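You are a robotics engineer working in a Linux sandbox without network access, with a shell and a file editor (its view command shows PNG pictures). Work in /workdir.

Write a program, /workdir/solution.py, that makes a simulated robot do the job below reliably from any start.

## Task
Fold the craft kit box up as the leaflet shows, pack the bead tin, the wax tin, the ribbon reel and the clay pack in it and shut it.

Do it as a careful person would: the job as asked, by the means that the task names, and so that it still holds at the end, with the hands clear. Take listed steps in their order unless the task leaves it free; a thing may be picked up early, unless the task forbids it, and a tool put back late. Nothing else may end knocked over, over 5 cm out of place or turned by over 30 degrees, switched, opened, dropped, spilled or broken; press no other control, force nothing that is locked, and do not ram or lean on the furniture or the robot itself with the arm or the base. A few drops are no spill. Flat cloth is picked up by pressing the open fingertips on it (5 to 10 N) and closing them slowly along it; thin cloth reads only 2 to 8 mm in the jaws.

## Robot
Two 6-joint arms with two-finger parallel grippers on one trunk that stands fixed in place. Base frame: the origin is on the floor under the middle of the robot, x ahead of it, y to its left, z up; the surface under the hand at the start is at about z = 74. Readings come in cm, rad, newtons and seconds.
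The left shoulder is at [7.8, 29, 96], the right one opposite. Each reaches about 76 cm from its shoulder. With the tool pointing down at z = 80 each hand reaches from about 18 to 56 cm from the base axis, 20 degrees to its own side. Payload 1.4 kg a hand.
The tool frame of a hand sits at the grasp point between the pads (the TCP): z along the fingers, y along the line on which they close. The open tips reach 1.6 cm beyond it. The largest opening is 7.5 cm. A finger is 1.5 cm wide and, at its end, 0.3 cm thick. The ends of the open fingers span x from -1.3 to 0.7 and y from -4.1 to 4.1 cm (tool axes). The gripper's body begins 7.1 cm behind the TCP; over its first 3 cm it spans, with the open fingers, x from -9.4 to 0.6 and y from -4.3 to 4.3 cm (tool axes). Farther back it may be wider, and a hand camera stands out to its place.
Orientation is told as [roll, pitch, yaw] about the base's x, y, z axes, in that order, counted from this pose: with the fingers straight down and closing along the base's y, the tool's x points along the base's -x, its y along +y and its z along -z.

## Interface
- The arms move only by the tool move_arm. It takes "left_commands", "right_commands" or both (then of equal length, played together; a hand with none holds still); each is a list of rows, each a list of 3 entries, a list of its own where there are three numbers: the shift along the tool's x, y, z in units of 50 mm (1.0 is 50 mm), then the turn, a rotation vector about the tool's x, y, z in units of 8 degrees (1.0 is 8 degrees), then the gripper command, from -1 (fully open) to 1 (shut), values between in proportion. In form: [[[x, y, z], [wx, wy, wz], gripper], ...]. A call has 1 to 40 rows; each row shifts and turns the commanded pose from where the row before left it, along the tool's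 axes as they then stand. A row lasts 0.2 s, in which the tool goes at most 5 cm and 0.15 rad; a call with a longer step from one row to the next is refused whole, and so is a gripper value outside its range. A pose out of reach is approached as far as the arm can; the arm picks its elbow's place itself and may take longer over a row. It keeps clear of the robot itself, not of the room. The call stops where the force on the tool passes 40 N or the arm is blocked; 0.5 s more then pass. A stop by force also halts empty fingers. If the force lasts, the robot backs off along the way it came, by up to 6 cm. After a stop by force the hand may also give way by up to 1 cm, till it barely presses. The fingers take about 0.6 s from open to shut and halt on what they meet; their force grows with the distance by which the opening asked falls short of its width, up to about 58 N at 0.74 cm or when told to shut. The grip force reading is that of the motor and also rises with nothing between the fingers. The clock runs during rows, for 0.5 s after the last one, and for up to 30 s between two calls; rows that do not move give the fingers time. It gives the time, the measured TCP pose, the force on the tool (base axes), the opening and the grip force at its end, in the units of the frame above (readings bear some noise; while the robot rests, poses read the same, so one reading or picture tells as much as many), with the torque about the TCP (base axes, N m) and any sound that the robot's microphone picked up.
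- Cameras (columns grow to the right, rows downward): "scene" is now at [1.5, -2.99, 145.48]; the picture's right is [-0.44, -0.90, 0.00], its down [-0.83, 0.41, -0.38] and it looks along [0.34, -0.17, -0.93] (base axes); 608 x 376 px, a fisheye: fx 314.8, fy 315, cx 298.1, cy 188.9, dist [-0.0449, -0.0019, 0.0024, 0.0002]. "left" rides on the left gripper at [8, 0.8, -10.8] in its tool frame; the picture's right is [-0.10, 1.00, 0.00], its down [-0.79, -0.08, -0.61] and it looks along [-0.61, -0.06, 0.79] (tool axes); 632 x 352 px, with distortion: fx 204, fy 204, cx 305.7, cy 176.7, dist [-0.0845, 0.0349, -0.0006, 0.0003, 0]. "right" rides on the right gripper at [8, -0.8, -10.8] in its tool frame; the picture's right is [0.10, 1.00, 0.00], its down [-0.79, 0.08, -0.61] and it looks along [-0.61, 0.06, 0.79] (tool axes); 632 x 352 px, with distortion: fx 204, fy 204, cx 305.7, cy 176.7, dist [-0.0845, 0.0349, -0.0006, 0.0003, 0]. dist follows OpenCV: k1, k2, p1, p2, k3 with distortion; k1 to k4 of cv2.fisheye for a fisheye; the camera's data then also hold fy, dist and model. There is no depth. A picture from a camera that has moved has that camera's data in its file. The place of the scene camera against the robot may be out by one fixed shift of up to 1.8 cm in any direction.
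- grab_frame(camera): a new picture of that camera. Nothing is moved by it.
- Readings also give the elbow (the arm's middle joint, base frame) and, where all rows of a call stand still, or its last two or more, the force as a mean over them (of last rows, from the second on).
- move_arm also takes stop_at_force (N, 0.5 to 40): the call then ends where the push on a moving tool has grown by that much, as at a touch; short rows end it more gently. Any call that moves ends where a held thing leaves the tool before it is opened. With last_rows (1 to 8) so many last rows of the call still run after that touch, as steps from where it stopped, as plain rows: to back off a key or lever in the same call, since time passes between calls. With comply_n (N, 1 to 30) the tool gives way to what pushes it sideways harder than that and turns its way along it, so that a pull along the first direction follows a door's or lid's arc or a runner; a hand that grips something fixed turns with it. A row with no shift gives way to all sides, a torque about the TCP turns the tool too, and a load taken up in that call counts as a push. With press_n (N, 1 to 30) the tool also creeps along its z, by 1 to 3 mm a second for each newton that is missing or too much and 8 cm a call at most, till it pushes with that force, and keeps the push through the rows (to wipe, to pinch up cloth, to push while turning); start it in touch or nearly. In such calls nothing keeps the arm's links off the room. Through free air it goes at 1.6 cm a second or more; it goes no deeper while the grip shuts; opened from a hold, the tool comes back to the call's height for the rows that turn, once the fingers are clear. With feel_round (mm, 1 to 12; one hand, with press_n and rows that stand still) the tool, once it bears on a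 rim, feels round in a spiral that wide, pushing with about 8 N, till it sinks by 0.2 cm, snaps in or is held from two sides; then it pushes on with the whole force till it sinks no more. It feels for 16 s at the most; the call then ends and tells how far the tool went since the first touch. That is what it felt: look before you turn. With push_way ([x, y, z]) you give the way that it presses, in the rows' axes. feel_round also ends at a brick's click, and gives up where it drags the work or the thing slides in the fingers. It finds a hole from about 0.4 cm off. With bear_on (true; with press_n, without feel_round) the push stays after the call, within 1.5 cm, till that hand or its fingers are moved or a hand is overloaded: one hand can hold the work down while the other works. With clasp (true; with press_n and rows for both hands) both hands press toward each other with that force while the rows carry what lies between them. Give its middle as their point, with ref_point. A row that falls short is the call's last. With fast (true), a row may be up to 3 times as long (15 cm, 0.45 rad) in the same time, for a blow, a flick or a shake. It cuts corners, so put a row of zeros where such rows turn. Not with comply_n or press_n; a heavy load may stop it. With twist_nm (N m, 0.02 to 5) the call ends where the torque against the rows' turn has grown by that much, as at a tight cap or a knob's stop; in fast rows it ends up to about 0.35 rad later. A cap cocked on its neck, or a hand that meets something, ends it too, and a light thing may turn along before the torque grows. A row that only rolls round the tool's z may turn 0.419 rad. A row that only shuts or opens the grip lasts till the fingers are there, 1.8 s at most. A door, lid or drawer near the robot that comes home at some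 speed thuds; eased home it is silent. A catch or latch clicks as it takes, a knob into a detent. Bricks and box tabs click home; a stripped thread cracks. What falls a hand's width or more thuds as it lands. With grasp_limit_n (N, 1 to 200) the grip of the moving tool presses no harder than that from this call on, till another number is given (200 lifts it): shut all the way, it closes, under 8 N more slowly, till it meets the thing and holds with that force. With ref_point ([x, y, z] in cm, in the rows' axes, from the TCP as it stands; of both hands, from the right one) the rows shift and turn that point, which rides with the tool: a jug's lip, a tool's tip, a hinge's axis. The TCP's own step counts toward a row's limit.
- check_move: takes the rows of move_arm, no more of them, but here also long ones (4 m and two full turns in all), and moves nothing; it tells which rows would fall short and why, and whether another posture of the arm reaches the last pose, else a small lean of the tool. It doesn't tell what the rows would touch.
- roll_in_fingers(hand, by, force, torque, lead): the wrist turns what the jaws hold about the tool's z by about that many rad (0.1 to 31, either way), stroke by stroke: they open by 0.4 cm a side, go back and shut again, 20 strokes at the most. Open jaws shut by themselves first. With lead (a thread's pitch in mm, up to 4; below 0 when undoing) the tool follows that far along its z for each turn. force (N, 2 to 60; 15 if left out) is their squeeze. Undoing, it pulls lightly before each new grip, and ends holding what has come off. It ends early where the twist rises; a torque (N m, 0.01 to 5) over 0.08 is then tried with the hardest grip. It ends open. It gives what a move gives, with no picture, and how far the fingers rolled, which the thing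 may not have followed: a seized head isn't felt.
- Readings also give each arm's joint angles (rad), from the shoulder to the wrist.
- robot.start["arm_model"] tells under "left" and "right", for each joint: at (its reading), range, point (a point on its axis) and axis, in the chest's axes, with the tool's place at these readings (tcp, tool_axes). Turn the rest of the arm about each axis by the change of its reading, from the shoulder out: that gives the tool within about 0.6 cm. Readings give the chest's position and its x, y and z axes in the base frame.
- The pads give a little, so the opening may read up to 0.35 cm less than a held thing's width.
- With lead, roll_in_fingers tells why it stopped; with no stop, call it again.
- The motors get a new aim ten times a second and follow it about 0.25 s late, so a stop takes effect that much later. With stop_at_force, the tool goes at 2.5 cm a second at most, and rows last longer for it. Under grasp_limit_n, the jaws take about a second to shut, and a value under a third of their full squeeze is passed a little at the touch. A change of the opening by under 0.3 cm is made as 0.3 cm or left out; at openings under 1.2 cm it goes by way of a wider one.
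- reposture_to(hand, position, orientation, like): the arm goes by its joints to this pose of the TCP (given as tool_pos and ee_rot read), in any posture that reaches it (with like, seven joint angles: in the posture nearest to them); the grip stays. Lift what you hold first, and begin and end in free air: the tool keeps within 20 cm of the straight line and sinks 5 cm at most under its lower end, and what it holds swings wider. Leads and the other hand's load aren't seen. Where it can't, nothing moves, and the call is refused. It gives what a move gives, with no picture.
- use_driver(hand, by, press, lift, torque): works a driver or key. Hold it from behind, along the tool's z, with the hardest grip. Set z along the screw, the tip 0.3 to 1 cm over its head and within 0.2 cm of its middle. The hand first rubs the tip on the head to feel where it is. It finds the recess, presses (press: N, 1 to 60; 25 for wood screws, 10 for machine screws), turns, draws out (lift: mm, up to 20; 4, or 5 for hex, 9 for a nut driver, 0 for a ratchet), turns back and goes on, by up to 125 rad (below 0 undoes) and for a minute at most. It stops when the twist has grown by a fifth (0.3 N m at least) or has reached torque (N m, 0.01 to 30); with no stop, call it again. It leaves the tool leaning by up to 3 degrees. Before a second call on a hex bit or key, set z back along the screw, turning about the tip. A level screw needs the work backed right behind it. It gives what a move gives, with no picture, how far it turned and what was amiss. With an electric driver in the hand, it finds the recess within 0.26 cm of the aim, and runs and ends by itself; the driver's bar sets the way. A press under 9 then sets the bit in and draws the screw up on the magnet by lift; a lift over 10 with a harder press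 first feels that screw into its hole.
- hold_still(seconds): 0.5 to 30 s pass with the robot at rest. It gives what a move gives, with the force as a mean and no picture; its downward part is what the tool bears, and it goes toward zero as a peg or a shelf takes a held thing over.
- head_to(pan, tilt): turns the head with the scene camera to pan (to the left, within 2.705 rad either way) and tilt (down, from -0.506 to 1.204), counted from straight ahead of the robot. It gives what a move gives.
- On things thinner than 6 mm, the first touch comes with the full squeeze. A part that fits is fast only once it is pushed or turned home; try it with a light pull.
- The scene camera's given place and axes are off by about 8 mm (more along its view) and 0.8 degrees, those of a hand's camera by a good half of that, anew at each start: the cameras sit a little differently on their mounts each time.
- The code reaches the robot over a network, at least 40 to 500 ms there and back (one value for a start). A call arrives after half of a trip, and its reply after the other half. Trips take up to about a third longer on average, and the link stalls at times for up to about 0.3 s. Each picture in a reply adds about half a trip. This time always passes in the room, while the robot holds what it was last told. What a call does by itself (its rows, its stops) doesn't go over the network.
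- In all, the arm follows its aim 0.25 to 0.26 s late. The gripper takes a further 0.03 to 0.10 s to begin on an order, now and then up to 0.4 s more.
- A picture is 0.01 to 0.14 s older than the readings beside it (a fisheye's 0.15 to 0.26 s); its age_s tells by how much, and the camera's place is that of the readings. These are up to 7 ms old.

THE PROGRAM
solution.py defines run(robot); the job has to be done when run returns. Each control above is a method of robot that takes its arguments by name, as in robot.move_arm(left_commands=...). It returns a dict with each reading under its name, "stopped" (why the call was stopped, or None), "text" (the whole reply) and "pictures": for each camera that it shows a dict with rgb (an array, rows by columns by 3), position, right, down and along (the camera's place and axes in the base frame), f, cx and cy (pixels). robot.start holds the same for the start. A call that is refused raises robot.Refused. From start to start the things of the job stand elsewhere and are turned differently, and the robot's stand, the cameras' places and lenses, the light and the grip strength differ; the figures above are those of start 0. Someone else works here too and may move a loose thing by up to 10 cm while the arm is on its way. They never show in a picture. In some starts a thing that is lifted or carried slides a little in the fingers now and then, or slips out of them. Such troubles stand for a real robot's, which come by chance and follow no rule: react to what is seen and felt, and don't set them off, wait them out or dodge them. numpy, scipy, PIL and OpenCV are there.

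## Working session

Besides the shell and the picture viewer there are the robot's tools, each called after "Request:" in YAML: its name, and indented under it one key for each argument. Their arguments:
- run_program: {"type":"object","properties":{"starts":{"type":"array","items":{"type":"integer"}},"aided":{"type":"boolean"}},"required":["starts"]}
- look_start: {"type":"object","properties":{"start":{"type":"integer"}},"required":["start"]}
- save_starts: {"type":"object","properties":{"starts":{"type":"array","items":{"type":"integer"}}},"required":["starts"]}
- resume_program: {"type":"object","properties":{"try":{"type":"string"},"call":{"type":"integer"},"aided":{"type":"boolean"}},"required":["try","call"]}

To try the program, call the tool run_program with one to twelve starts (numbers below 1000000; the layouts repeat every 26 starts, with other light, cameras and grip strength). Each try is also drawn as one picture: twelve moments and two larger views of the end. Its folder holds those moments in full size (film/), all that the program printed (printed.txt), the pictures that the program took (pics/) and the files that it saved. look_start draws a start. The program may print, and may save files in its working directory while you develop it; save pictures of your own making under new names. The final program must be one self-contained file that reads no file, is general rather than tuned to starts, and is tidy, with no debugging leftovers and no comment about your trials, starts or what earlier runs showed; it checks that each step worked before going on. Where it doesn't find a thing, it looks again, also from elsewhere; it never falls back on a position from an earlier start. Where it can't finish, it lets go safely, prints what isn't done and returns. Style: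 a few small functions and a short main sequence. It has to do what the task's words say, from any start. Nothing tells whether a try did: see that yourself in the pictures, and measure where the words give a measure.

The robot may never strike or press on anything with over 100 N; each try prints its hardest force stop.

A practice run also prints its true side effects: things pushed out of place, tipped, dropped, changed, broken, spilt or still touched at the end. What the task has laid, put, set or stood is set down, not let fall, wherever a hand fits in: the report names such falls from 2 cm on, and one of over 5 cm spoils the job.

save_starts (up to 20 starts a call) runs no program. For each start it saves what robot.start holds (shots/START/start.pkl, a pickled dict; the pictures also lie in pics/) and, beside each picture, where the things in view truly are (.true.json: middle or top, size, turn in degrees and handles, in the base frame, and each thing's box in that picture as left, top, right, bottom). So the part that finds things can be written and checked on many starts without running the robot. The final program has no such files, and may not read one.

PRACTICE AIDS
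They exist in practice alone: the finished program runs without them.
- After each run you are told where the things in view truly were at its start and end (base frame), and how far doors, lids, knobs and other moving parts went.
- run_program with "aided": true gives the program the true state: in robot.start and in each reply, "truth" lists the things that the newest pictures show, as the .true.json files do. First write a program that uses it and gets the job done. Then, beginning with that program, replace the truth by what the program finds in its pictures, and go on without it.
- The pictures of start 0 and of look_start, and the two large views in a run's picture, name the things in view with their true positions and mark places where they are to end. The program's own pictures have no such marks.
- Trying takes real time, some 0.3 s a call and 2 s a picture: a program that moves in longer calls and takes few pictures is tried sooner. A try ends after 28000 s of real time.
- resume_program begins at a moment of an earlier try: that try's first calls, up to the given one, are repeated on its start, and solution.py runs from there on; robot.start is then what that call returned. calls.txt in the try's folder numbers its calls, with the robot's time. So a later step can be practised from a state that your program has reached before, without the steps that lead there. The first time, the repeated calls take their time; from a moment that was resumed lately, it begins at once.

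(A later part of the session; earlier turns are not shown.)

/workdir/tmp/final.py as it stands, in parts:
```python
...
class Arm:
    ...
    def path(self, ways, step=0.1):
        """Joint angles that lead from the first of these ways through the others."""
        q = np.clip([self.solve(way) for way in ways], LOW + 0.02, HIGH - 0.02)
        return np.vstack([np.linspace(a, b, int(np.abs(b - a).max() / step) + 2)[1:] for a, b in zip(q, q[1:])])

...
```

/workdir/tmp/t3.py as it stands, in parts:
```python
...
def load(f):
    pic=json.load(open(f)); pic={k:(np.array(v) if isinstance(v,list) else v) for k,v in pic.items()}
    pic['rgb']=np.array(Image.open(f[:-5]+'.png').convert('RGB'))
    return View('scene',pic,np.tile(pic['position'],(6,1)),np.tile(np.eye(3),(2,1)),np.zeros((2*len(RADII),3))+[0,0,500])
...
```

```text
truly, at the start (base frame, cm): craft kit box middle [45.1, 17.8, 74.1], turned -127.0 degrees; bead tin middle [60.9, -18.7, 75.3], turned 142.0 degrees; craft kit box inside top [45.2, 17.7, 74.3], turned -127.0 degrees; wax tin middle [53.3, -12.9, 75.3], turned 142.0 degrees; ribbon reel middle [55.1, -26.3, 75.3], turned 142.0 degrees; clay pack middle [47.5, -20.5, 75.3], turned 142.0 degrees; craft kit box right front ear middle [30.3, 15.0, 74.1], turned to -0.0 degrees (shut 90.0, open 0.0); craft kit box right side middle [38.5, 8.9, 74.1], turned to 0.0 degrees (shut 90.0, open 0.0); craft kit box right back ear middle [46.6, 3.0, 74.1], turned to 0.0 degrees (shut 90.0, open 0.0); craft kit box front wall middle [37.0, 23.8, 74.1], turned to -0.0 degrees (shut 90.0, open 0.0); craft kit box wall top middle [34.8, 25.4, 74.1], turned to -0.0 degrees (shut 90.0, open 0.0); craft kit box inner wall middle [32.6, 27.0, 74.1], turned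 to 0.0 degrees (shut 90.0, open 0.0); craft kit box back wall middle [53.2, 11.8, 74.1], turned to -0.0 degrees (shut 90.0, open 0.0); supplies tray middle [54.2, -19.6, 74.5], turned 142.0 degrees; craft kit box right lid wing middle [55.1, -2.1, 74.1], turned to 0.0 degrees (shut 90.0, open 0.0); craft kit box left front ear middle [43.5, 32.8, 74.1], turned to -0.0 degrees (shut 90.0, open 0.0)
truly, at the end (base frame, cm): craft kit box middle [46.1, 6.1, 74.1], turned 28.0 degrees; craft kit box inside top [46.0, 6.3, 74.3], turned 28.0 degrees; craft kit box left back ear middle [37.4, 9.7, 76.6], turned to 89.7 degrees (shut 90.0, open 0.0); craft kit box back wall middle [42.4, 12.9, 76.6], turned to 87.5 degrees (shut 90.0, open 0.0); craft kit box lid middle [45.8, 6.7, 78.7], turned to 94.3 degrees (shut 90.0, open 0.0); craft kit box left lid wing middle [38.8, 2.6, 76.9], turned to 92.0 degrees (shut 90.0, open 0.0); craft kit box left side middle [38.5, 2.0, 76.6], turned to 89.7 degrees (shut 90.0, open 0.0); supplies tray middle [54.2, -19.6, 74.5], turned 142.0 degrees; craft kit box right side middle [53.7, 10.2, 76.6], turned to 89.7 degrees (shut 90.0, open 0.0); craft kit box wall top middle [49.6, -0.3, 79.0], turned to 82.2 degrees (shut 90.0, open 0.0); craft kit box lid flap middle [49.3, 0.3, 76.5], turned to 84.1 degrees (shut 90.0, open 0.0); craft kit box front wall middle [49.8, -0.6, 76.6], turned to 89.5 degrees (shut 90.0, open 0.0); craft kit box inner wall middle [49.5, -0.1, 76.7], turned to 98.1 degrees (shut 90.0, open 0.0)
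truly, parts that move: craft kit box right front ear turns from 90 (shut) to 0 (open) degrees: -0 at the start, -21.3 to 159.8 on the way, 89.6 at the end; craft kit box right side turns from 90 (shut) to 0 (open) degrees: 0 at the start, 0 to 146.2 on the way, 89.7 at the end; craft kit box right back ear turns from 90 (shut) to 0 (open) degrees: 0 at the start, -21.4 to 164.9 on the way, 89.7 at the end; craft kit box front wall turns from 90 (shut) to 0 (open) degrees: -0 at the start, -0 to 90.6 on the way, 89.5 at the end; craft kit box wall top turns from 90 (shut) to 0 (open) degrees: -0 at the start, -6.3 to 97.5 on the way, 82.2 at the end; craft kit box inner wall turns from 90 (shut) to 0 (open) degrees: 0 at the start, -7 to 116.7 on the way, 98.1 at the end; craft kit box back wall turns from 90 (shut) to 0 (open) degrees: -0 at the start, -0.8 to 90.5 on the way, 87.5 at the end; craft kit box right lid wing turns from 90 (shut) to 0 (open) degrees: 0 at the start, 0 to 161.6 on the way, 97.5 at the end

start 166: the program ran to its end; ended at 1117 s after 509 calls; force stops 0; side effects: none; picture: runs/077_start166/film.png
truly, at the start (base frame, cm): craft kit box middle [40.6, 20.2, 74.1], turned -123.0 degrees; bead tin middle [37.3, -10.4, 75.3], turned -98.0 degrees; craft kit box inside top [40.8, 20.1, 74.3], turned -123.0 degrees; wax tin middle [35.9, -19.9, 75.3], turned -98.0 degrees; ribbon reel middle [46.8, -11.7, 75.3], turned -98.0 degrees; clay pack middle [45.4, -21.2, 75.3], turned -98.0 degrees; craft kit box right side middle [34.6, 11.0, 74.1], turned to 0.0 degrees (shut 90.0, open 0.0); craft kit box right front ear middle [26.0, 16.6, 74.1], turned to -0.0 degrees (shut 90.0, open 0.0); craft kit box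 front wall middle [32.2, 25.8, 74.1], turned to -0.0 degrees (shut 90.0, open 0.0); supplies tray middle [41.4, -15.8, 74.5], turned -98.0 degrees; craft kit box wall top middle [29.9, 27.3, 74.1], turned to -0.0 degrees (shut 90.0, open 0.0); craft kit box right back ear middle [42.9, 5.5, 74.1], turned to 0.0 degrees (shut 90.0, open 0.0); craft kit box back wall middle [49.1, 14.7, 74.1], turned to -0.0 degrees (shut 90.0, open 0.0); craft kit box inner wall middle [27.7, 28.8, 74.1], turned to 0.0 degrees (shut 90.0, open 0.0); craft kit box left side middle [46.7, 29.5, 74.1], turned to 0.0 degrees (shut 90.0, open 0.0); craft kit box left front ear middle [38.2, 35.1, 74.1], turned to -0.0 degrees (shut 90.0, open 0.0)
truly, at the end (base frame, cm): craft kit box inside top [33.8, 10.5, 74.3], turned -172.0 degrees; craft kit box wall top middle [32.7, 17.9, 79.0], turned to 87.3 degrees (shut 90.0, open 0.0); craft kit box front wall middle [32.6, 18.3, 76.6], turned to 89.4 degrees (shut 90.0, open 0.0); craft kit box inner wall middle [32.7, 17.6, 76.6], turned to 91.9 degrees (shut 90.0, open 0.0); craft kit box lid flap middle [32.8, 17.1, 76.5], turned to 85.0 degrees (shut 90.0, open 0.0); craft kit box lid middle [33.8, 10.0, 78.7], turned to 94.6 degrees (shut 90.0, open 0.0); craft kit box right lid wing middle [25.8, 9.0, 76.8], turned to 94.4 degrees (shut 90.0, open 0.0); craft kit box right side middle [25.2, 9.4, 76.6], turned to 89.6 degrees (shut 90.0, open 0.0); supplies tray middle [41.4, -15.8, 74.5], turned -98.0 degrees; craft kit box left side middle [42.3, 11.9, 76.6], turned to 89.6 degrees (shut 90.0, open 0.0); craft kit box back wall middle [34.9, 3.0, 76.6], turned to 87.5 degrees (shut 90.0, open 0.0)
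truly, parts that move: craft kit box right side turns from 90 (shut) to 0 (open) degrees: 0 at the start, 0 to 145.5 on the way, 89.6 at the end; craft kit box right front ear turns from 90 (shut) to 0 (open) degrees: -0 at the start, -19.5 to 165.2 on the way, 89.6 at the end; craft kit box front wall turns from 90 (shut) to 0 (open) degrees: -0 at the start, -0 to 90.9 on the way, 89.4 at the end; craft kit box wall top turns from 90 (shut) to 0 (open) degrees: -0 at the start, -0 to 96.1 on the way, 87.3 at the end; craft kit box right back ear turns from 90 (shut) to 0 (open) degrees: 0 at the start, -19.7 to 165 on the way, 89.4 at the end; craft kit box back wall turns from 90 (shut) to 0 (open) degrees: -0 at the start, -0.9 to 90.5 on the way, 87.5 at the end; craft kit box inner wall turns from 90 (shut) to 0 (open) degrees: 0 at the start, 0 to 102.2 on the way, 91.9 at the end; craft kit box left side turns from 90 (shut) to 0 (open) degrees: 0 at the start, 0 to 143.9 on the way, 89.6 at the end

start 169: the program ran to its end; ended at 1387 s after 649 calls; force stops 1, the hardest at 40 N; side effects: none; picture: runs/077_start169/film.png
truly, at the start (base frame, cm): craft kit box middle [33.1, 12.2, 74.1], turned -91.0 degrees; bead tin middle [41.2, -22.7, 75.3], turned -39.0 degrees; craft kit box inside top [33.3, 12.2, 74.3], turned -91.0 degrees; wax tin middle [48.7, -28.7, 75.3], turned -39.0 degrees; ribbon reel middle [47.2, -15.2, 75.3], turned -39.0 degrees; clay pack middle [54.7, -21.2, 75.3], turned -39.0 degrees; craft kit box front wall middle [23.0, 12.3, 74.1], turned to -0.0 degrees (shut 90.0, open 0.0); craft kit box wall top middle [20.3, 12.4, 74.1], turned to -0.0 degrees (shut 90.0, open 0.0); supplies tray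 middle [48.0, -21.9, 74.5], turned -39.0 degrees; craft kit box right front ear middle [22.7, 1.3, 74.1], turned to -0.0 degrees (shut 90.0, open 0.0); craft kit box inner wall middle [17.6, 12.4, 74.1], turned to 0.0 degrees (shut 90.0, open 0.0); craft kit box right side middle [32.9, 1.1, 74.1], turned to 0.0 degrees (shut 90.0, open 0.0); craft kit box left front ear middle [23.0, 23.4, 74.1], turned to -0.0 degrees (shut 90.0, open 0.0); craft kit box left side middle [33.2, 23.3, 74.1], turned to 0.0 degrees (shut 90.0, open 0.0); craft kit box back wall middle [43.2, 12.1, 74.1], turned to -0.0 degrees (shut 90.0, open 0.0); craft kit box right back ear middle [43.0, 1.0, 74.1], turned to 0.0 degrees (shut 90.0, open 0.0)
truly, at the end (base frame, cm): craft kit box middle [35.6, 12.9, 74.1], turned -173.0 degrees; craft kit box wall top middle [34.7, 20.2, 79.0], turned to 85.8 degrees (shut 90.0, open 0.0); craft kit box front wall middle [34.7, 20.5, 76.6], turned to 89.4 degrees (shut 90.0, open 0.0); craft kit box inner wall middle [34.7, 19.8, 76.6], turned to 93.3 degrees (shut 90.0, open 0.0); craft kit box lid flap middle [34.8, 19.4, 76.7], turned to 86.1 degrees (shut 90.0, open 0.0); craft kit box lid middle [35.7, 12.2, 78.8], turned to 93.6 degrees (shut 90.0, open 0.0); craft kit box right lid wing middle [27.7, 11.5, 77.0], turned to 96.5 degrees (shut 90.0, open 0.0); craft kit box right side middle [27.0, 11.8, 76.6], turned to 89.7 degrees (shut 90.0, open 0.0); craft kit box left side middle [44.2, 14.0, 76.6], turned to 89.7 degrees (shut 90.0, open 0.0); craft kit box right back ear middle [30.6, 4.9, 76.6], turned to 89.4 degrees (shut 90.0, open 0.0); craft kit box back wall middle [36.6, 5.2, 76.6], turned to 87.4 degrees (shut 90.0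, open 0.0); supplies tray middle [48.0, -22.5, 74.5], turned -38.0 degrees; box folding leaflet middle [56.7, 48.1, 87.3], turned -89.0 degrees
truly, parts that move: craft kit box front wall turns from 90 (shut) to 0 (open) degrees: -0 at the start, -0 to 91.3 on the way, 89.4 at the end; craft kit box wall top turns from 90 (shut) to 0 (open) degrees: -0 at the start, -0 to 97.3 on the way, 85.8 at the end; craft kit box right front ear turns from 90 (shut) to 0 (open) degrees: -0 at the start, -17.1 to 160.5 on the way, 89.6 at the end; craft kit box inner wall turns from 90 (shut) to 0 (open) degrees: 0 at the start, 0 to 109.5 on the way, 93.3 at the end; craft kit box right side turns from 90 (shut) to 0 (open) degrees: 0 at the start, 0 to 143.2 on the way, 89.7 at the end; craft kit box left front ear turns from 90 (shut) to 0 (open) degrees: -0 at the start, -10.5 to 156.1 on the way, 89.6 at the end; craft kit box left side turns from 90 (shut) to 0 (open) degrees: 0 at the start, 0 to 140.6 on the way, 89.7 at the end; craft kit box back wall turns from 90 (shut) to 0 (open) degrees: -0 at the start, -1.1 to 90.5 on the way, 87.4 at the end
```

```bash
cd /workdir
for s in 170 176 171 162 157 159 177 160 161 164 166 169; do echo "== $s: $(wc -c < runs/077_start$s/printed.txt) bytes printed; $(ls runs/077_start$s/film | tr '\n' ' ')"; cat runs/077_start$s/printed.txt; done; cat dev/mont.py; cat dev/p5_6shut.py dev/p6_main.py
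```

```text
== 170: 0 bytes printed; 00_0s.png 01_128s.png 02_364s.png 03_506s.png 04_710s.png 05_811s.png 06_956s.png 07_1055s.png 08_1179s.png 09_1245s.png 10_1280s.png 11_1304s.png 
== 176: 0 bytes printed; 00_0s.png 01_229s.png 02_542s.png 03_845s.png 04_1086s.png 05_1314s.png 06_1552s.png 07_1612s.png 08_1728s.png 09_1819s.png 10_1906s.png 11_1944s.png 
== 171: 0 bytes printed; 00_0s.png 01_136s.png 02_363s.png 03_451s.png 04_624s.png 05_798s.png 06_967s.png 07_1075s.png 08_1204s.png 09_1278s.png 10_1290s.png 11_1315s.png 
== 162: 0 bytes printed; 00_0s.png 01_201s.png 02_517s.png 03_744s.png 04_864s.png 05_1011s.png 06_1243s.png 07_1286s.png 08_1419s.png 09_1486s.png 10_1633s.png 11_1669s.png 
== 157: 0 bytes printed; 00_0s.png 01_78s.png 02_216s.png 03_354s.png 04_432s.png 05_565s.png 06_735s.png 07_829s.png 08_893s.png 09_975s.png 10_1103s.png 11_1132s.png 
== 159: 0 bytes printed; 00_0s.png 01_80s.png 02_177s.png 03_355s.png 04_461s.png 05_600s.png 06_753s.png 07_846s.png 08_927s.png 09_1023s.png 10_1084s.png 11_1114s.png 
== 177: 0 bytes printed; 00_0s.png 01_148s.png 02_393s.png 03_583s.png 04_793s.png 05_906s.png 06_1024s.png 07_1196s.png 08_1290s.png 09_1444s.png 10_1465s.png 11_1492s.png 
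== 160: 0 bytes printed; 00_0s.png 01_131s.png 02_346s.png 03_501s.png 04_728s.png 05_835s.png 06_931s.png 07_1085s.png 08_1169s.png 09_1282s.png 10_1315s.png 11_1344s.png 
== 161: 0 bytes printed; 00_0s.png 01_128s.png 02_416s.png 03_579s.png 04_752s.png 05_914s.png 06_1071s.png 07_1193s.png 08_1275s.png 09_1354s.png 10_1420s.png 11_1445s.png 
== 164: 0 bytes printed; 00_0s.png 01_123s.png 02_336s.png 03_419s.png 04_575s.png 05_735s.png 06_818s.png 07_979s.png 08_1067s.png 09_1159s.png 10_1193s.png 11_1219s.png 
== 166: 0 bytes printed; 00_0s.png 01_83s.png 02_198s.png 03_339s.png 04_420s.png 05_545s.png 06_753s.png 07_854s.png 08_894s.png 09_978s.png 10_1086s.png 11_1117s.png 
== 169: 0 bytes printed; 00_0s.png 01_129s.png 02_348s.png 03_497s.png 04_731s.png 05_845s.png 06_937s.png 07_1079s.png 08_1165s.png 09_1311s.png 10_1363s.png 11_1387s.png 
import cv2, numpy as np, sys, glob
# usage: mont.py out cols scale files...
out, cols, sc = sys.argv[1], int(sys.argv[2]), float(sys.argv[3])
ims=[]
for f in sys.argv[4:]:
    im=cv2.imread(f)
    if 'left' in f.split('/')[-1] or 'right' in f.split('/')[-1]: im=cv2.rotate(im,cv2.ROTATE_180)
    c=np.zeros((376,632,3),np.uint8)
    if im.shape[0]>376 or im.shape[1]>632: 
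        k=min(376/im.shape[0],632/im.shape[1]); im=cv2.resize(im,None,fx=k,fy=k,interpolation=cv2.INTER_AREA)
    c[:im.shape[0],:im.shape[1]]=im[:376,:632]
    c=cv2.resize(c,None,fx=sc,fy=sc,interpolation=cv2.INTER_CUBIC if sc>1 else cv2.INTER_AREA)
    cv2.putText(c,f.split('/')[-1][:-4],(5,18),0,0.55,(0,255,0),2)
    ims.append(c)
while len(ims)%cols: ims.append(np.zeros_like(ims[0]))
cv2.imwrite(out,np.vstack([np.hstack(ims[i:i+cols]) for i in range(0,len(ims),cols)]))


# ---------------------------------------------------------------- shutting the lid

# The creases of the back and of the lid, how far from its crease the lid is pushed (beyond 14: by its edge), and how hard.
SWING = [(45, 0, 15, 0.3), (60, 1, 15, 0.5), (75, 3, 15, 0.8), (88, 6, 15, 1), (90, 18, 11.5, 1.5), (90, 32, 9, 2), (90, 45, 7, 2.5), (90, 58, 7, 3)]
HOME = [(90, 81, 11, 0), (90, 90, 11, 14)]
# The creases of the lid and of the tuck, and the pushes on them: the tuck is bent, and then goes down behind the front wall.
TUCK_IN = [(58, 42, 3, 0), (58, 52, 3, 1.5), (58, 68, 3, 3), (59, 85, 3.5, 4.5), (61, 106, 4, 5),
           (66, 108, 4, 5), (72, 108, 5, 5), (77, 106, 12, 5), (83, 106, 16, 4)]
BENDING, LOWERING = slice(-11, -6), slice(-7, -2)
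# The corners of the shut fingers at their end and a little behind it.
END, FLANK = (np.array(list(product((x, 0.7), (-y, y), [z]))) for x, y, z in ((-1.3, 0.3, 1.6), (-3.7, 0.85, -0.8)))


def swing(box):
    """The rows of SWING from where the lid stands."""
    back, lid = box.angles['back'], box.angles['lid']
    rows = [(max(row[0], back), max(row[1], min(lid, 58)), *row[2:]) for row in SWING if sum(row[:2]) > min(back + lid + 5, 140)]
    return [(back, lid, rows[0][2], 0)] + rows


def lid_push(R, shape, r, push, drag=0):
    """The flank of the shut fingers pushes the lid by its edge or its tuck, or their end pushes its face and drags it forward."""
    at, axes = shape.on('lid', 12.45 + min(r, 14.3), 0, -CARD / 2), shape.frame('lid')[0]
    corners, towards = (FLANK, vec(-1, 0, 0)) if r > 14 else (END, axes[:, 2])
    if r > 14:
        u, _, z = shape.on('tuck', 30.8, 0) - at
        at[0] += max(u + z * overhang(R), 0)
    return Box(0, 0, 0).way(at, R, 0, axes @ (drag, 0, push), corners[np.argmax(corners @ (R @ DOWN).T @ towards)])


def overhang(R):
    return 0.23 * abs(R[0, 1]) - R[0, 2] / R[2, 2]


def lid_pushes(box):
    """The drag on the lid keeps the box from sliding off under the push on the tuck."""
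    rows = swing(box) + [(90, lid, 7, push, against / 2) for lid, _, push, against in TUCK_IN[:1] * 2 + TUCK_IN] + HOME
    shapes, options = [(box.folded(back=back, lid=lid), *rest) for back, lid, *rest in rows], []
    for heading, pitch, first, last in product(range(-90, 91, 30), (-12, 0, 12, 24), (-15, 0, 15), (0, 12, 24)):
        turns = turn(1, np.interp([sum(row[:2]) for row in rows], (45, 130), (first, last))) @ pose(pitch, heading=heading)
        ways = [lid_push(R, *shape) for shape, R in zip(shapes, turns)]
        start = ways[0]._replace(at=ways[0].at + vec(2.5, 0, 0))
        cost = 60 * max(overhang(turns[0]) - 0.25, 0) + 0.15 * (abs(pitch) + abs(last - 12))
        options.append((cost, [start._replace(at=start.at + 8 * Z), start] + ways, (heading, pitch, first, last)))
    return Moves(options)


def tuck_guides(box):
    """Shut fingers keep the box from sliding while the lid swings up, and then steer the tuck in behind the front wall."""
    edges = [(box.folded(back=90, lid=lid, tuck=tuck).on('tuck', 30.8, 0, -CARD / 2), push) for lid, tuck, _, push in TUCK_IN]
    aside = (-12, edges[0][0][2] - 3, 22, 0)
    steps = [(-11, 11, 22, 0), (-10, 3.6, 35, 0)] + [(-8.2, 3.6, 35, 0)] * len(swing(box)) + [(-12, 4, 35, 0), aside]
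    steps += [(min(u - 0.3, -5.7), max(z - 3, 5.2 if u > -6.3 else 6.5), 22, push) for (u, _, z), push in edges] + [aside] * len(HOME)
    return Moves([(abs(slant) / 5, [box.way(vec(u, 0, z), turn(1, -lean) @ turn(0, slant) @ turn(2, 90 * flip), 0, (push, 0, 0))
                                    for u, z, lean, push in steps], (flip, slant)) for flip, slant in product((1, -1), range(-30, 31, 10))], abreast=True)


def swing_up(job, guide, push):
    """Swings the lid up till it is seen to stand as it should; gives how much higher than planned that takes the hand."""
    guide.arm.go(*job.approach(guide)[1:3], grasp_limit_n=200)
    *ways, last = job.approach(push, alone=False)[1:BENDING.start]
    push.arm.go(*ways)
    rise = sag = 0
    for _ in range(4):
        rise += 0.18 * np.clip(sag, -6, 6)
        push.arm.go(raised(last, rise))
        job.sight.expect(job.box.folded(back=90, lid=58), place=0.6, back=3, lid=4, tuck=8)
        job.look(guide.arm, push.arm)
        if abs(sag := job.box.angles['back'] + job.box.angles['lid'] - 146) < 3.5:
            break
    return rise


def tuck_in(job, guide, push, rise):
    """The tuck is in when the lid goes down; if it stays high, the tuck stands on the wall and is bent again."""
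    guiding, pushing, part, start = guide.at(job.box), push.at(job.box), BENDING, job.box
    pushing[:LOWERING.start + 2] = [raised(way, rise) for way in pushing[:LOWERING.start + 2]]
    guide.arm.go(*guiding[part.start - 2:part.start])
    for _ in range(3):
        job.rig.play({guide.arm: guiding[part], push.arm: pushing[part]}, step=0.7)
        job.sight.expect(job.box.folded(back=90, lid=61, tuck=102), place=0.7, lid=4, tuck=8)
        job.look(guide.arm, push.arm)
        if np.linalg.norm(job.box.origin - start.origin) > 2.5:
            break
        guiding, part = guide.at(job.box), slice(LOWERING.start, LOWERING.start + 1)
        more = 1.5 * np.clip((guiding[part][0].at - guide.arm.point()) @ job.box.R[:, 0], 0, 1.5) * job.box.R[:, 0]
        job.rig.play({guide.arm: [way._replace(force=way.force + more) for way in guiding[LOWERING]], push.arm: pushing[LOWERING]}, step=0.7)
        if push.arm.miss()[2] > 1.8:
            raise Halted('the hand has slid off the lid')
        if push.arm.miss()[2] > -0.6:
            return
    job.rig.play({guide.arm: [guiding[BENDING.start - 1]], push.arm: [raised(pushing[BENDING.start], 1.5)]})
    raise Halted('the tuck does not go in')


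def press_home(job, guide, push):
    """The lid is let go between two presses, in case the tuck has caught on a supply."""
    free = guide.arm.way._replace(force=np.zeros(3))
    job.rig.play({guide.arm: [free], push.arm: [push.arm.way._replace(force=-16 * Z)]})
    guide.arm.go(guide.at(job.box)[-1])
    push.arm.go(lifted(push.arm.way, 0), lifted(push.arm.way, 6.8))
    job.sight.expect(job.box.folded(back=88, lid=86, tuck=90), place=1, back=2, lid=4, tuck=4)
    job.look(guide.arm, push.arm)
    push.arm.go(*push.at(job.box)[-len(HOME):], still=3)
    push.arm.go(lifted(push.arm.way, 0), lifted(push.arm.way, 14))


def close_lid(job):
    """The box is given room behind it, since it slides that way under the push on the tuck."""
    shape = job.box.moved()
    plans = job.arrange(lid_pushes(shape), helper=tuck_guides(shape), shapes=[shape.folded(back=0, lid=90, tuck=0)])
    try:
        tuck_in(job, *plans, swing_up(job, *plans))
        press_home(job, *plans)
    finally:
        job.sight.expect(guesses=[dict(back=55, lid=50, tuck=60), dict(back=90, lid=75, tuck=100), dict(back=87, lid=91, tuck=88)],
                         place=0.8, back=3, lid=6, tuck=6)


def shut_lid(job):
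    def press_lid():
        job.overfolds['lid'] += 1
        press(job, presses(-4.5).best(job.rig.arms, [job.box], job.room), lid=4, tuck=4)

    angle = lambda: job.box.angles['back'] + job.box.angles['lid']
    job.complete('the lid is not shut', lambda: angle() > (176.5 if job.overfolds['lid'] else 178),
                 lambda: press_lid() if angle() > 167 else close_lid(job), 7)
    job.park(*job.rig.arms)


def run(robot):
    job = Job(robot)
    try:
        job.survey()
        raise_flaps(job, SIDES.values(), 86)
        fold_ears(job)
        fold_front(job)
        crease_back(job)
        fold_lid_flaps(job)
        set_down(job)
        pack_supplies(job)
        shut_lid(job)
    except (Failed, Halted, robot.Refused) as trouble:
        print(f'The job is not done: {trouble}; the steps after that were left out.')
        if job.room:
            job.withdraw()
```

```bash
cd /workdir; cat > tmp/chk.py <<'E'
import sys,glob,json,re,os
import numpy as np, cv2
# per try: the scene picture taken last with both arms parked before the lid came up is not known, so pick the latest
# scene picture that shows the most white, gold and orange inside the pink box, and the last film frame
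def inside_score(im):
    hsv=cv2.cvtColor(im,cv2.COLOR_BGR2HSV); h,s,v=[hsv[...,i].astype(int) for i in range(3)]
    pink=(((h>160)|(h<6))&(s>35)&(s<150)&(v>90)).astype(np.uint8)
    pink=cv2.morphologyEx(pink,cv2.MORPH_OPEN,np.ones((2,2),np.uint8))
    n,lab,st,c=cv2.connectedComponentsWithStats(pink)
    if n<2: return 0,(300,200)
    k=1+st[1:,4].argmax(); m=(lab==k).astype(np.uint8)
    hull=np.zeros_like(m); cv2.fillConvexPoly(hull,cv2.convexHull(cv2.findNonZero(m)),1)
    dark=((v<80)&(hull>0)).sum()
    sat=((s>150)&(v>90)&(hull>0)).sum()
    return sat-dark/3, c[k]
rows=[]
for s in sys.argv[3:]:
    run=f'runs/{sys.argv[2]}_start{s}'
    fs=sorted(glob.glob(run+'/pics/*_scene.png'),key=lambda f:int(os.path.basename(f).split('_')[0]))[-16:]
    ims=[cv2.imread(f) for f in fs]; sc=[inside_score(i) for i in ims]
    i=int(np.argmax([a+4*j for j,(a,_) in enumerate(sc)])); x,y=map(int,sc[i][1])
    x=np.clip(x,90,518); y=np.clip(y,94,282)
    a=cv2.resize(ims[i][y-94:y+94,x-90:x+90],None,fx=1.6,fy=1.6,interpolation=cv2.INTER_CUBIC)
    b=cv2.imread(sorted(glob.glob(run+'/film/11_*'))[0]); b=cv2.resize(b,(608,376))[30:331,130:500]
    b=cv2.resize(b,(b.shape[1],a.shape[0]))
    t=np.hstack([a,b]); cv2.putText(t,f'{s} {os.path.basename(fs[i])[:3]}',(4,18),0,0.6,(0,255,0),2); rows.append(t)
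while len(rows)%3: rows.append(np.zeros_like(rows[0]))
cv2.imwrite(sys.argv[1],np.vstack([np.hstack(rows[i:i+3]) for i in range(0,len(rows),3)]))
E
python3 tmp/chk.py tmp/c1.png 077 170 176 171 162 157 159 177 160 161 164 166 169
```

```text
(no output)
```

View /workdir/tmp/c1.png

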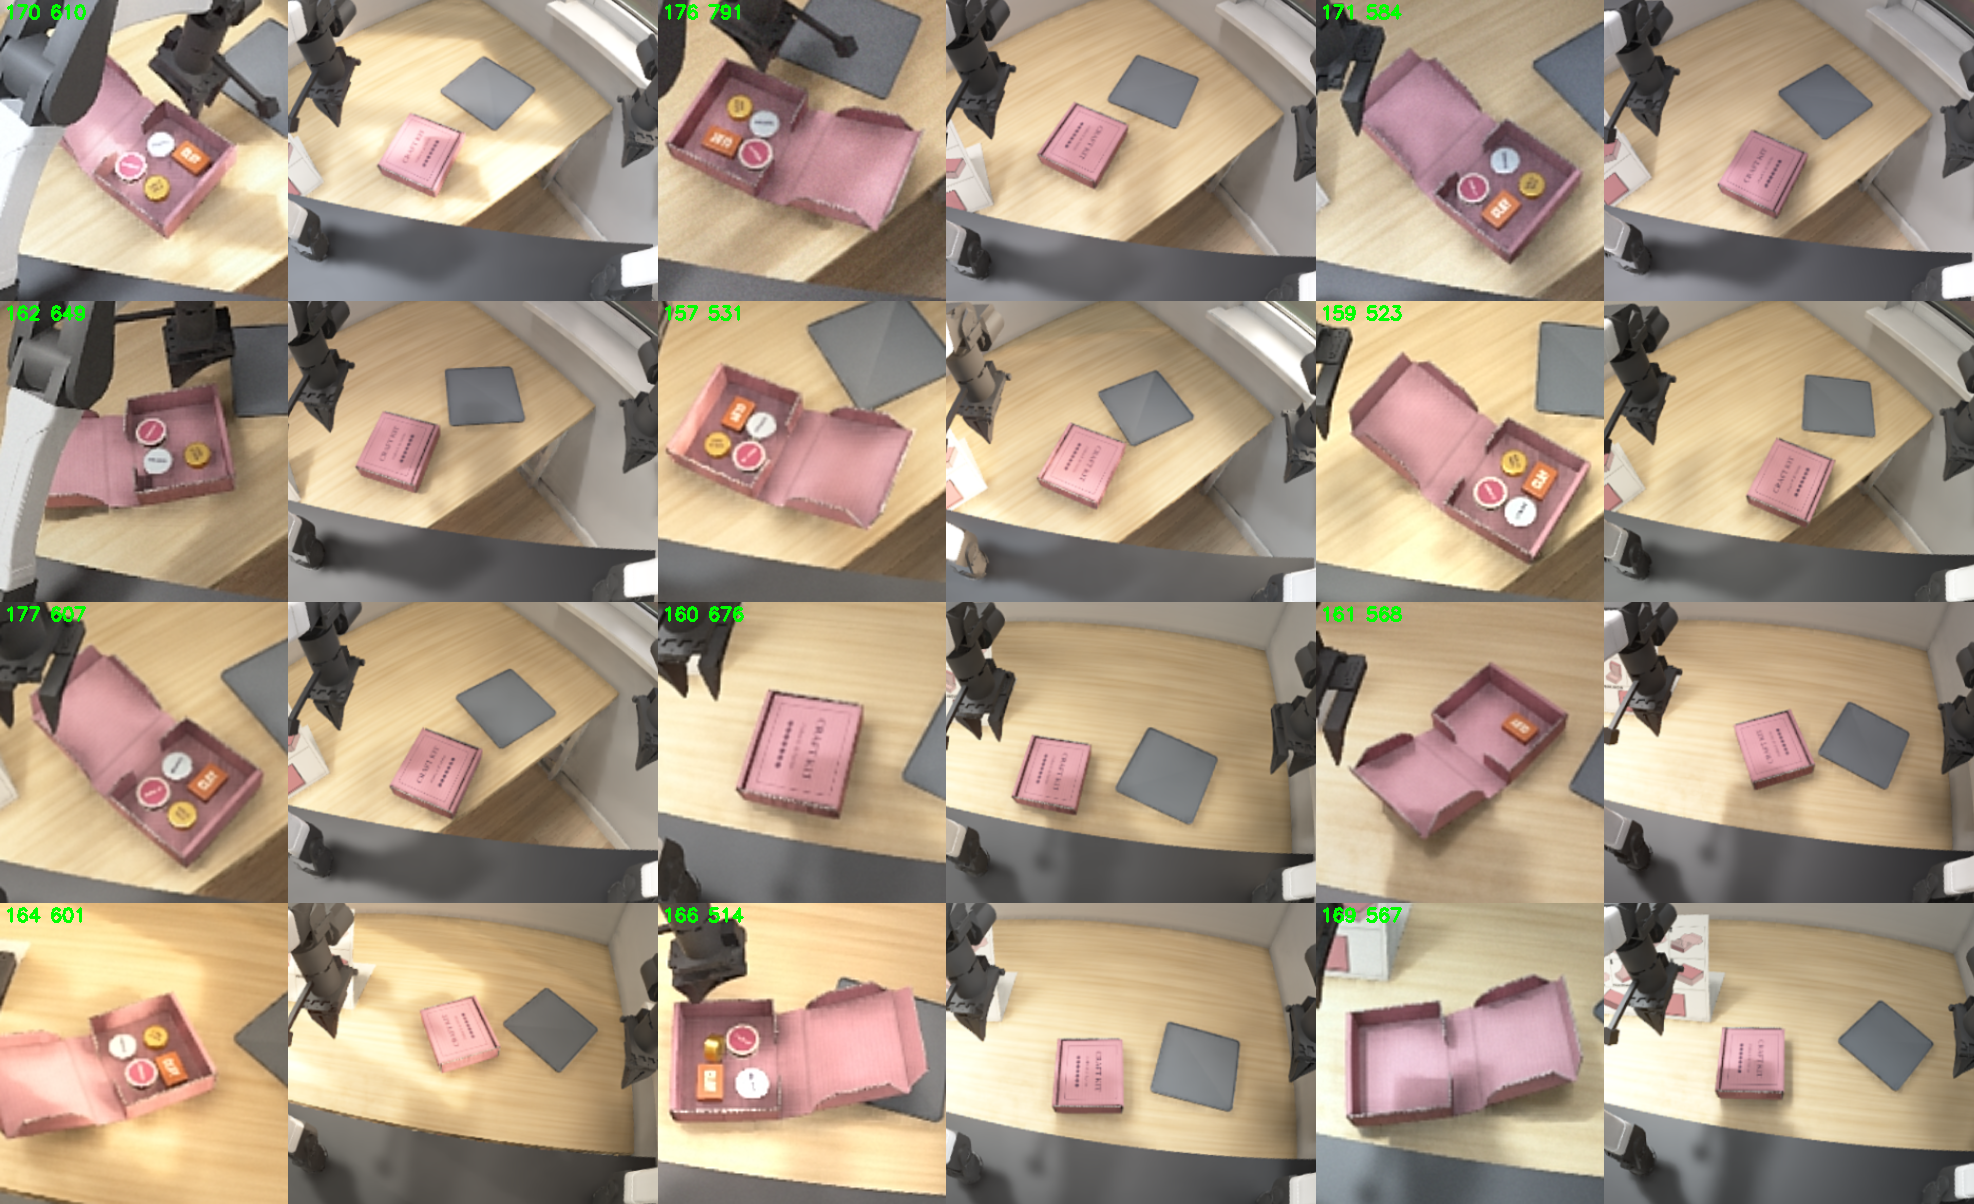

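```bash
cd /workdir; cat > tmp/strip.py <<'E'
import sys,glob,os
import numpy as np, cv2
rows=[]
for spec in sys.argv[2:]:
    run,a,b=spec.split(':')
    fs=sorted(glob.glob(f'runs/{run}/pics/*_scene.png'),key=lambda f:int(os.path.basename(f).split('_')[0]))[int(a):int(b) or None]
    ts=[]
    for f in fs:
        t=cv2.imread(f)[70:310,150:430].copy(); cv2.putText(t,run[9:]+' '+os.path.basename(f)[:3],(4,16),0,0.5,(0,255,0),2); ts.append(t)
    rows.append(np.hstack(ts))
cv2.imwrite(sys.argv[1],np.vstack(rows))
E
python3 tmp/strip.py tmp/c2.png 077_start162:-11:-4 077_start160:-11:-4 077_start161:-11:-4 077_start169:-11:-4 077_start166:-11:-4; ls runs/077_start166/pics/*.png | sort -t/ -k4 -n | tail -50 | xargs -n1 basename | tr '\n' ' '
```

```text
395_left.png 399_left.png 400_scene.png 402_left.png 412_scene.png 414_left.png 422_left.png 423_scene.png 425_left.png 426_left.png 427_scene.png 429_scene.png 430_scene.png 431_scene.png 433_left.png 437_left.png 438_scene.png 441_right.png 448_right.png 454_right.png 456_scene.png 458_right.png 465_right.png 471_right.png 473_scene.png 475_left.png 482_left.png 488_left.png 490_scene.png 492_left.png 499_left.png 505_left.png 507_scene.png 509_left.png 513_left.png 514_scene.png 516_left.png 519_right.png 523_left.png 524_right.png 525_scene.png 528_left.png 529_right.png 530_scene.png 535_left.png 536_right.png 537_scene.png 540_left.png 541_right.png 542_scene.png 
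```

View /workdir/tmp/c2.png

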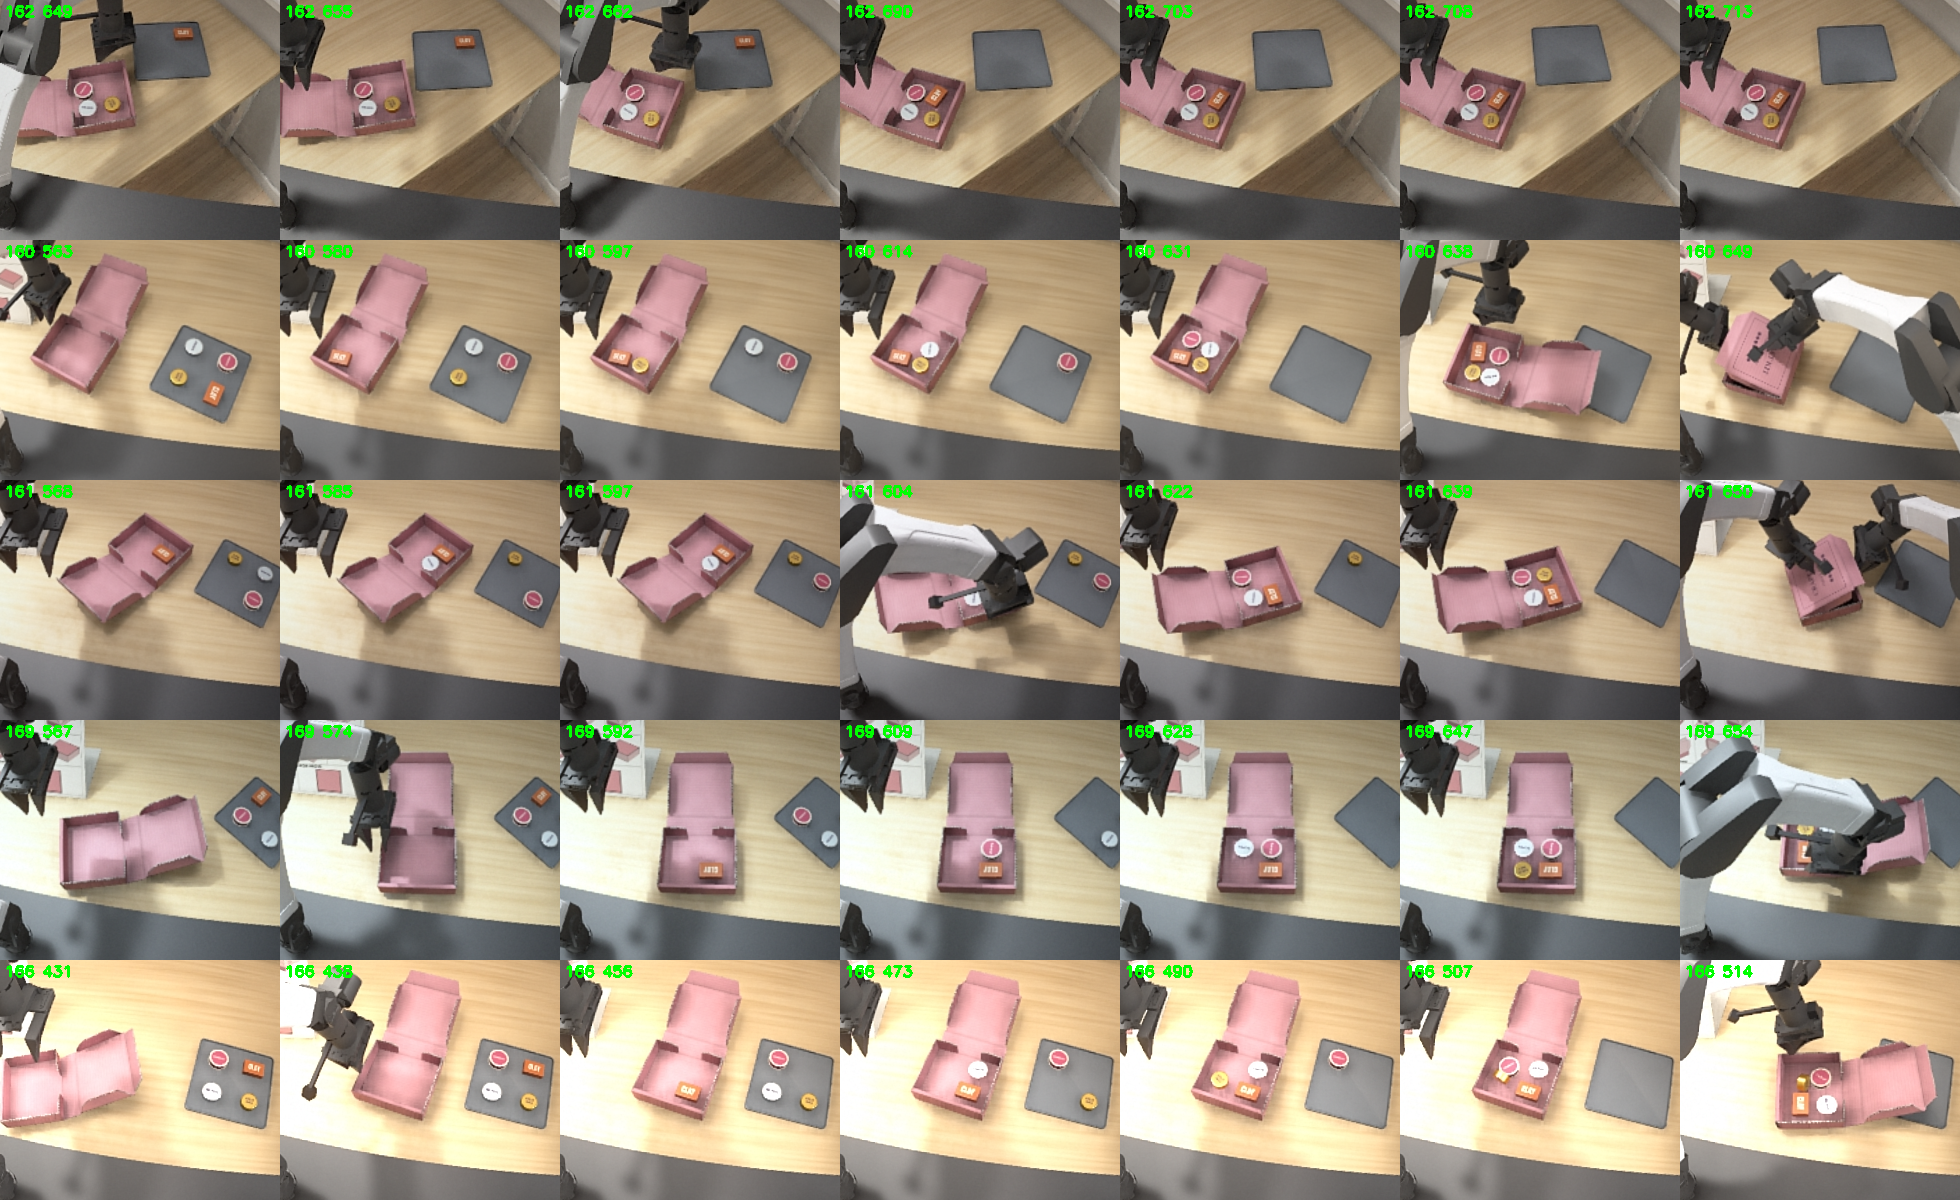

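```bash
cd /workdir; P=runs/077_start166/pics; python3 dev/mont.py tmp/m.png 3 1.0 $P/488_left.png $P/499_left.png $P/505_left.png $P/513_left.png $P/516_left.png $P/519_right.png; python3 - <<'E'
import cv2,numpy as np
P='/workdir/runs/077_start166/pics/'
ts=[cv2.resize(cv2.imread(P+f)[130:250,190:320],None,fx=4.8,fy=4.8,interpolation=cv2.INTER_CUBIC) for f in ('490_scene.png','507_scene.png','514_scene.png')]
a=np.hstack(ts); m=cv2.imread('/workdir/tmp/m.png'); a=cv2.resize(a,(m.shape[1],a.shape[0]))
cv2.imwrite('/workdir/tmp/m.png',np.vstack([m,a]))
E
sed -n 450,482p runs/077_start166/calls.txt | tr '\n' ';'; for f in 488 499 505; do python3 -c "
import json;d=json.load(open('$P/${f}_left.json'));print(d['position'],d['along'])"; done
```

```text
450 1002.9 s move_arm;451 1004.2 s move_arm;452 1006.0 s move_arm;453 1006.1 s grab_frame;454 1011.3 s move_arm;455 1011.5 s grab_frame;456 1017.4 s move_arm;457 1017.5 s grab_frame;458 1019.5 s move_arm;459 1020.5 s move_arm;460 1022.4 s move_arm;461 1025.8 s move_arm;462 1027.3 s move_arm;463 1031.5 s move_arm;464 1031.6 s grab_frame;465 1033.1 s move_arm;466 1033.9 s move_arm;467 1035.8 s move_arm;468 1037.0 s move_arm;469 1038.8 s move_arm;470 1039.0 s grab_frame;471 1042.3 s move_arm;472 1042.5 s grab_frame;473 1051.7 s move_arm;474 1051.8 s grab_frame;475 1055.3 s move_arm;476 1059.5 s move_arm;477 1062.2 s move_arm;478 1062.3 s grab_frame;479 1062.5 s grab_frame;480 1067.2 s move_arm;481 1067.4 s grab_frame;482 1070.3 s move_arm;[44.37, 26.16, 88.07] [-0.5454, -0.7917, -0.2753]
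[25.57, 14.18, 85.46] [0.9185, -0.0496, -0.3924]
[28.64, 15.95, 89.39] [0.9238, -0.0615, -0.3778]
```

View /workdir/tmp/m.png

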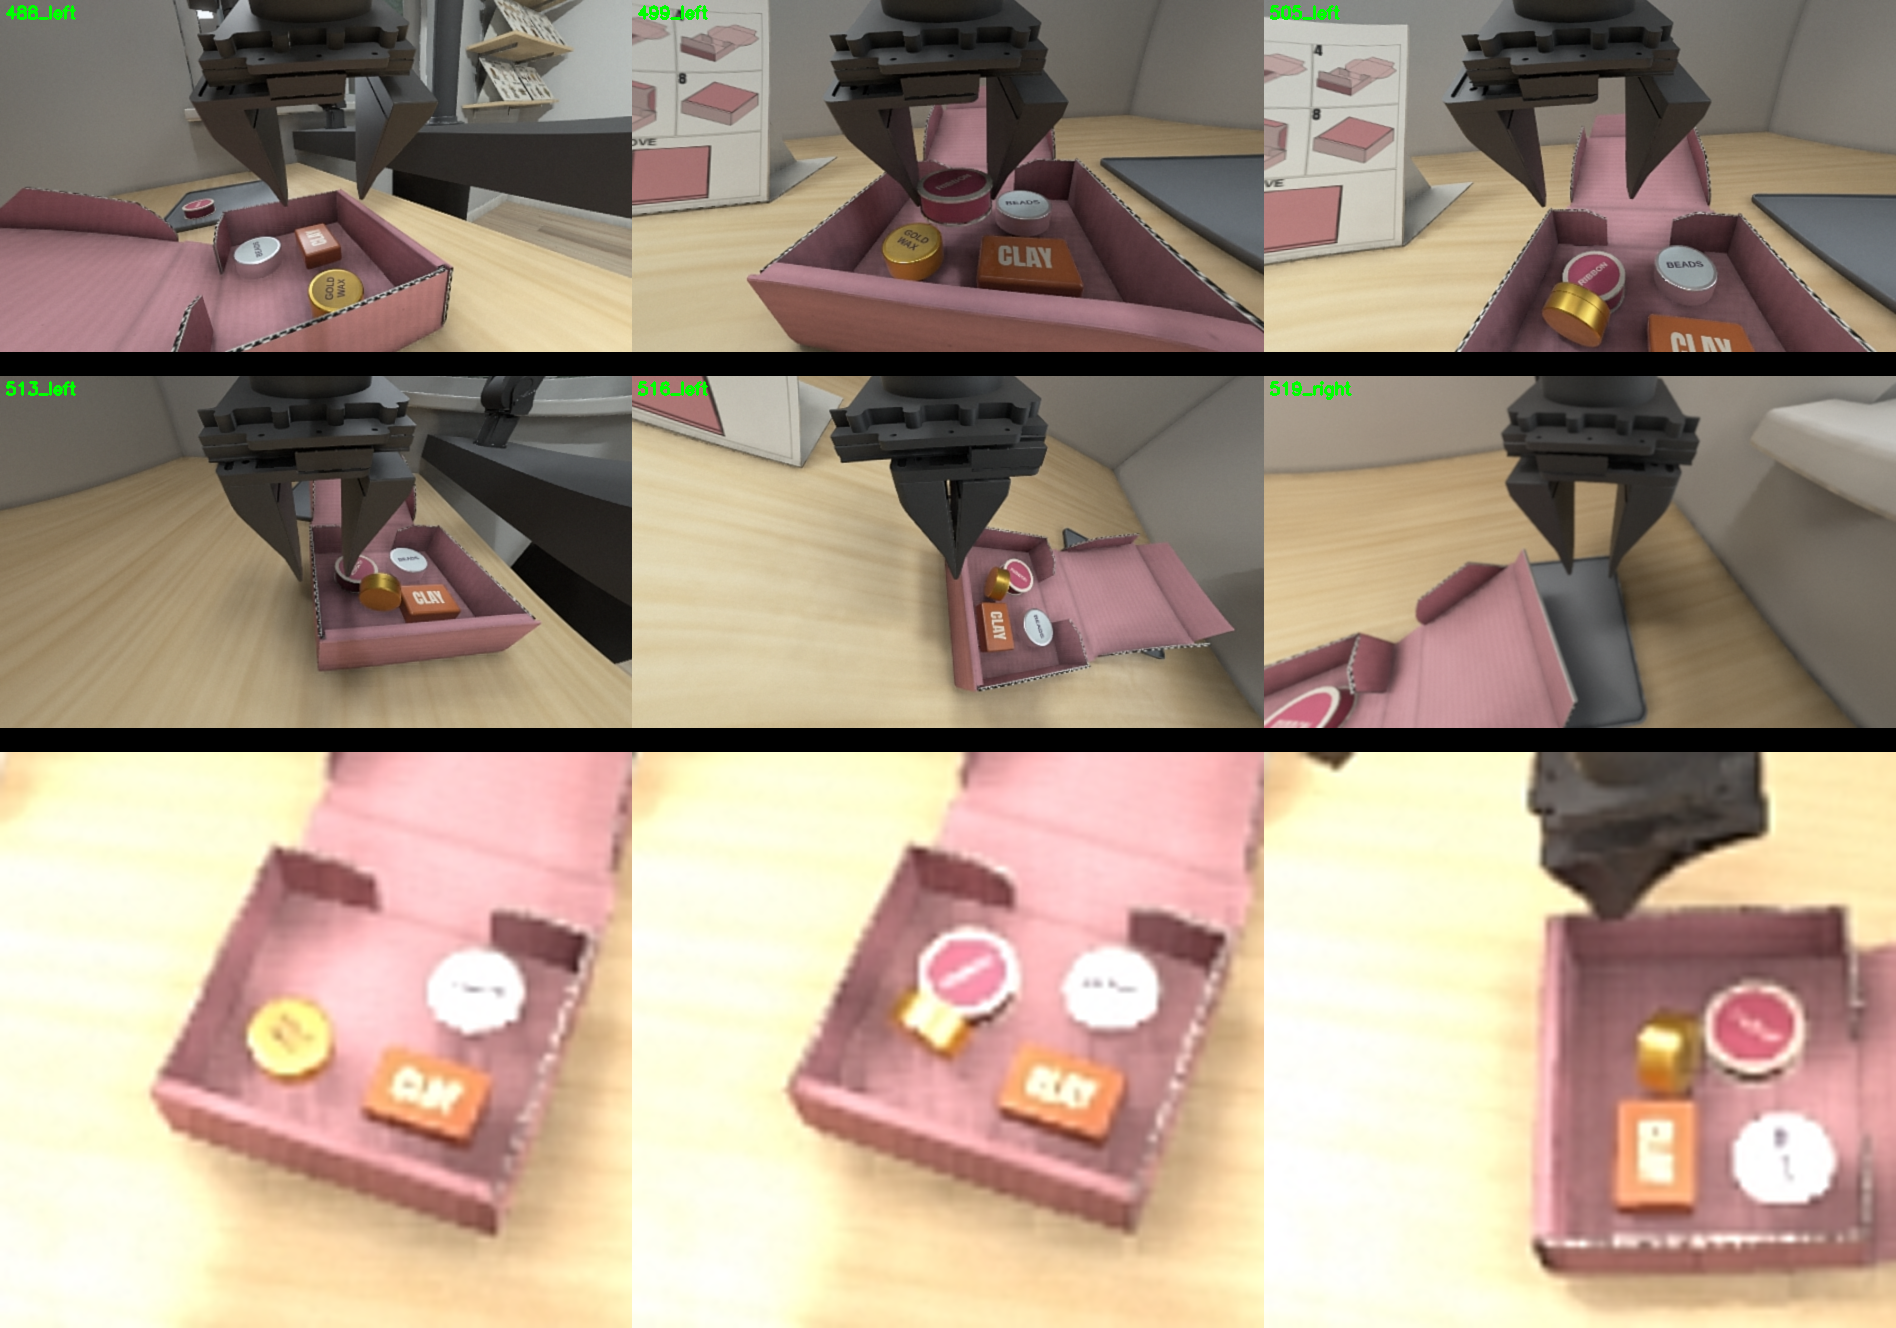

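```bash
cd /workdir; cmp solution.py dev/final_077.py
```

```text
(no output)
```

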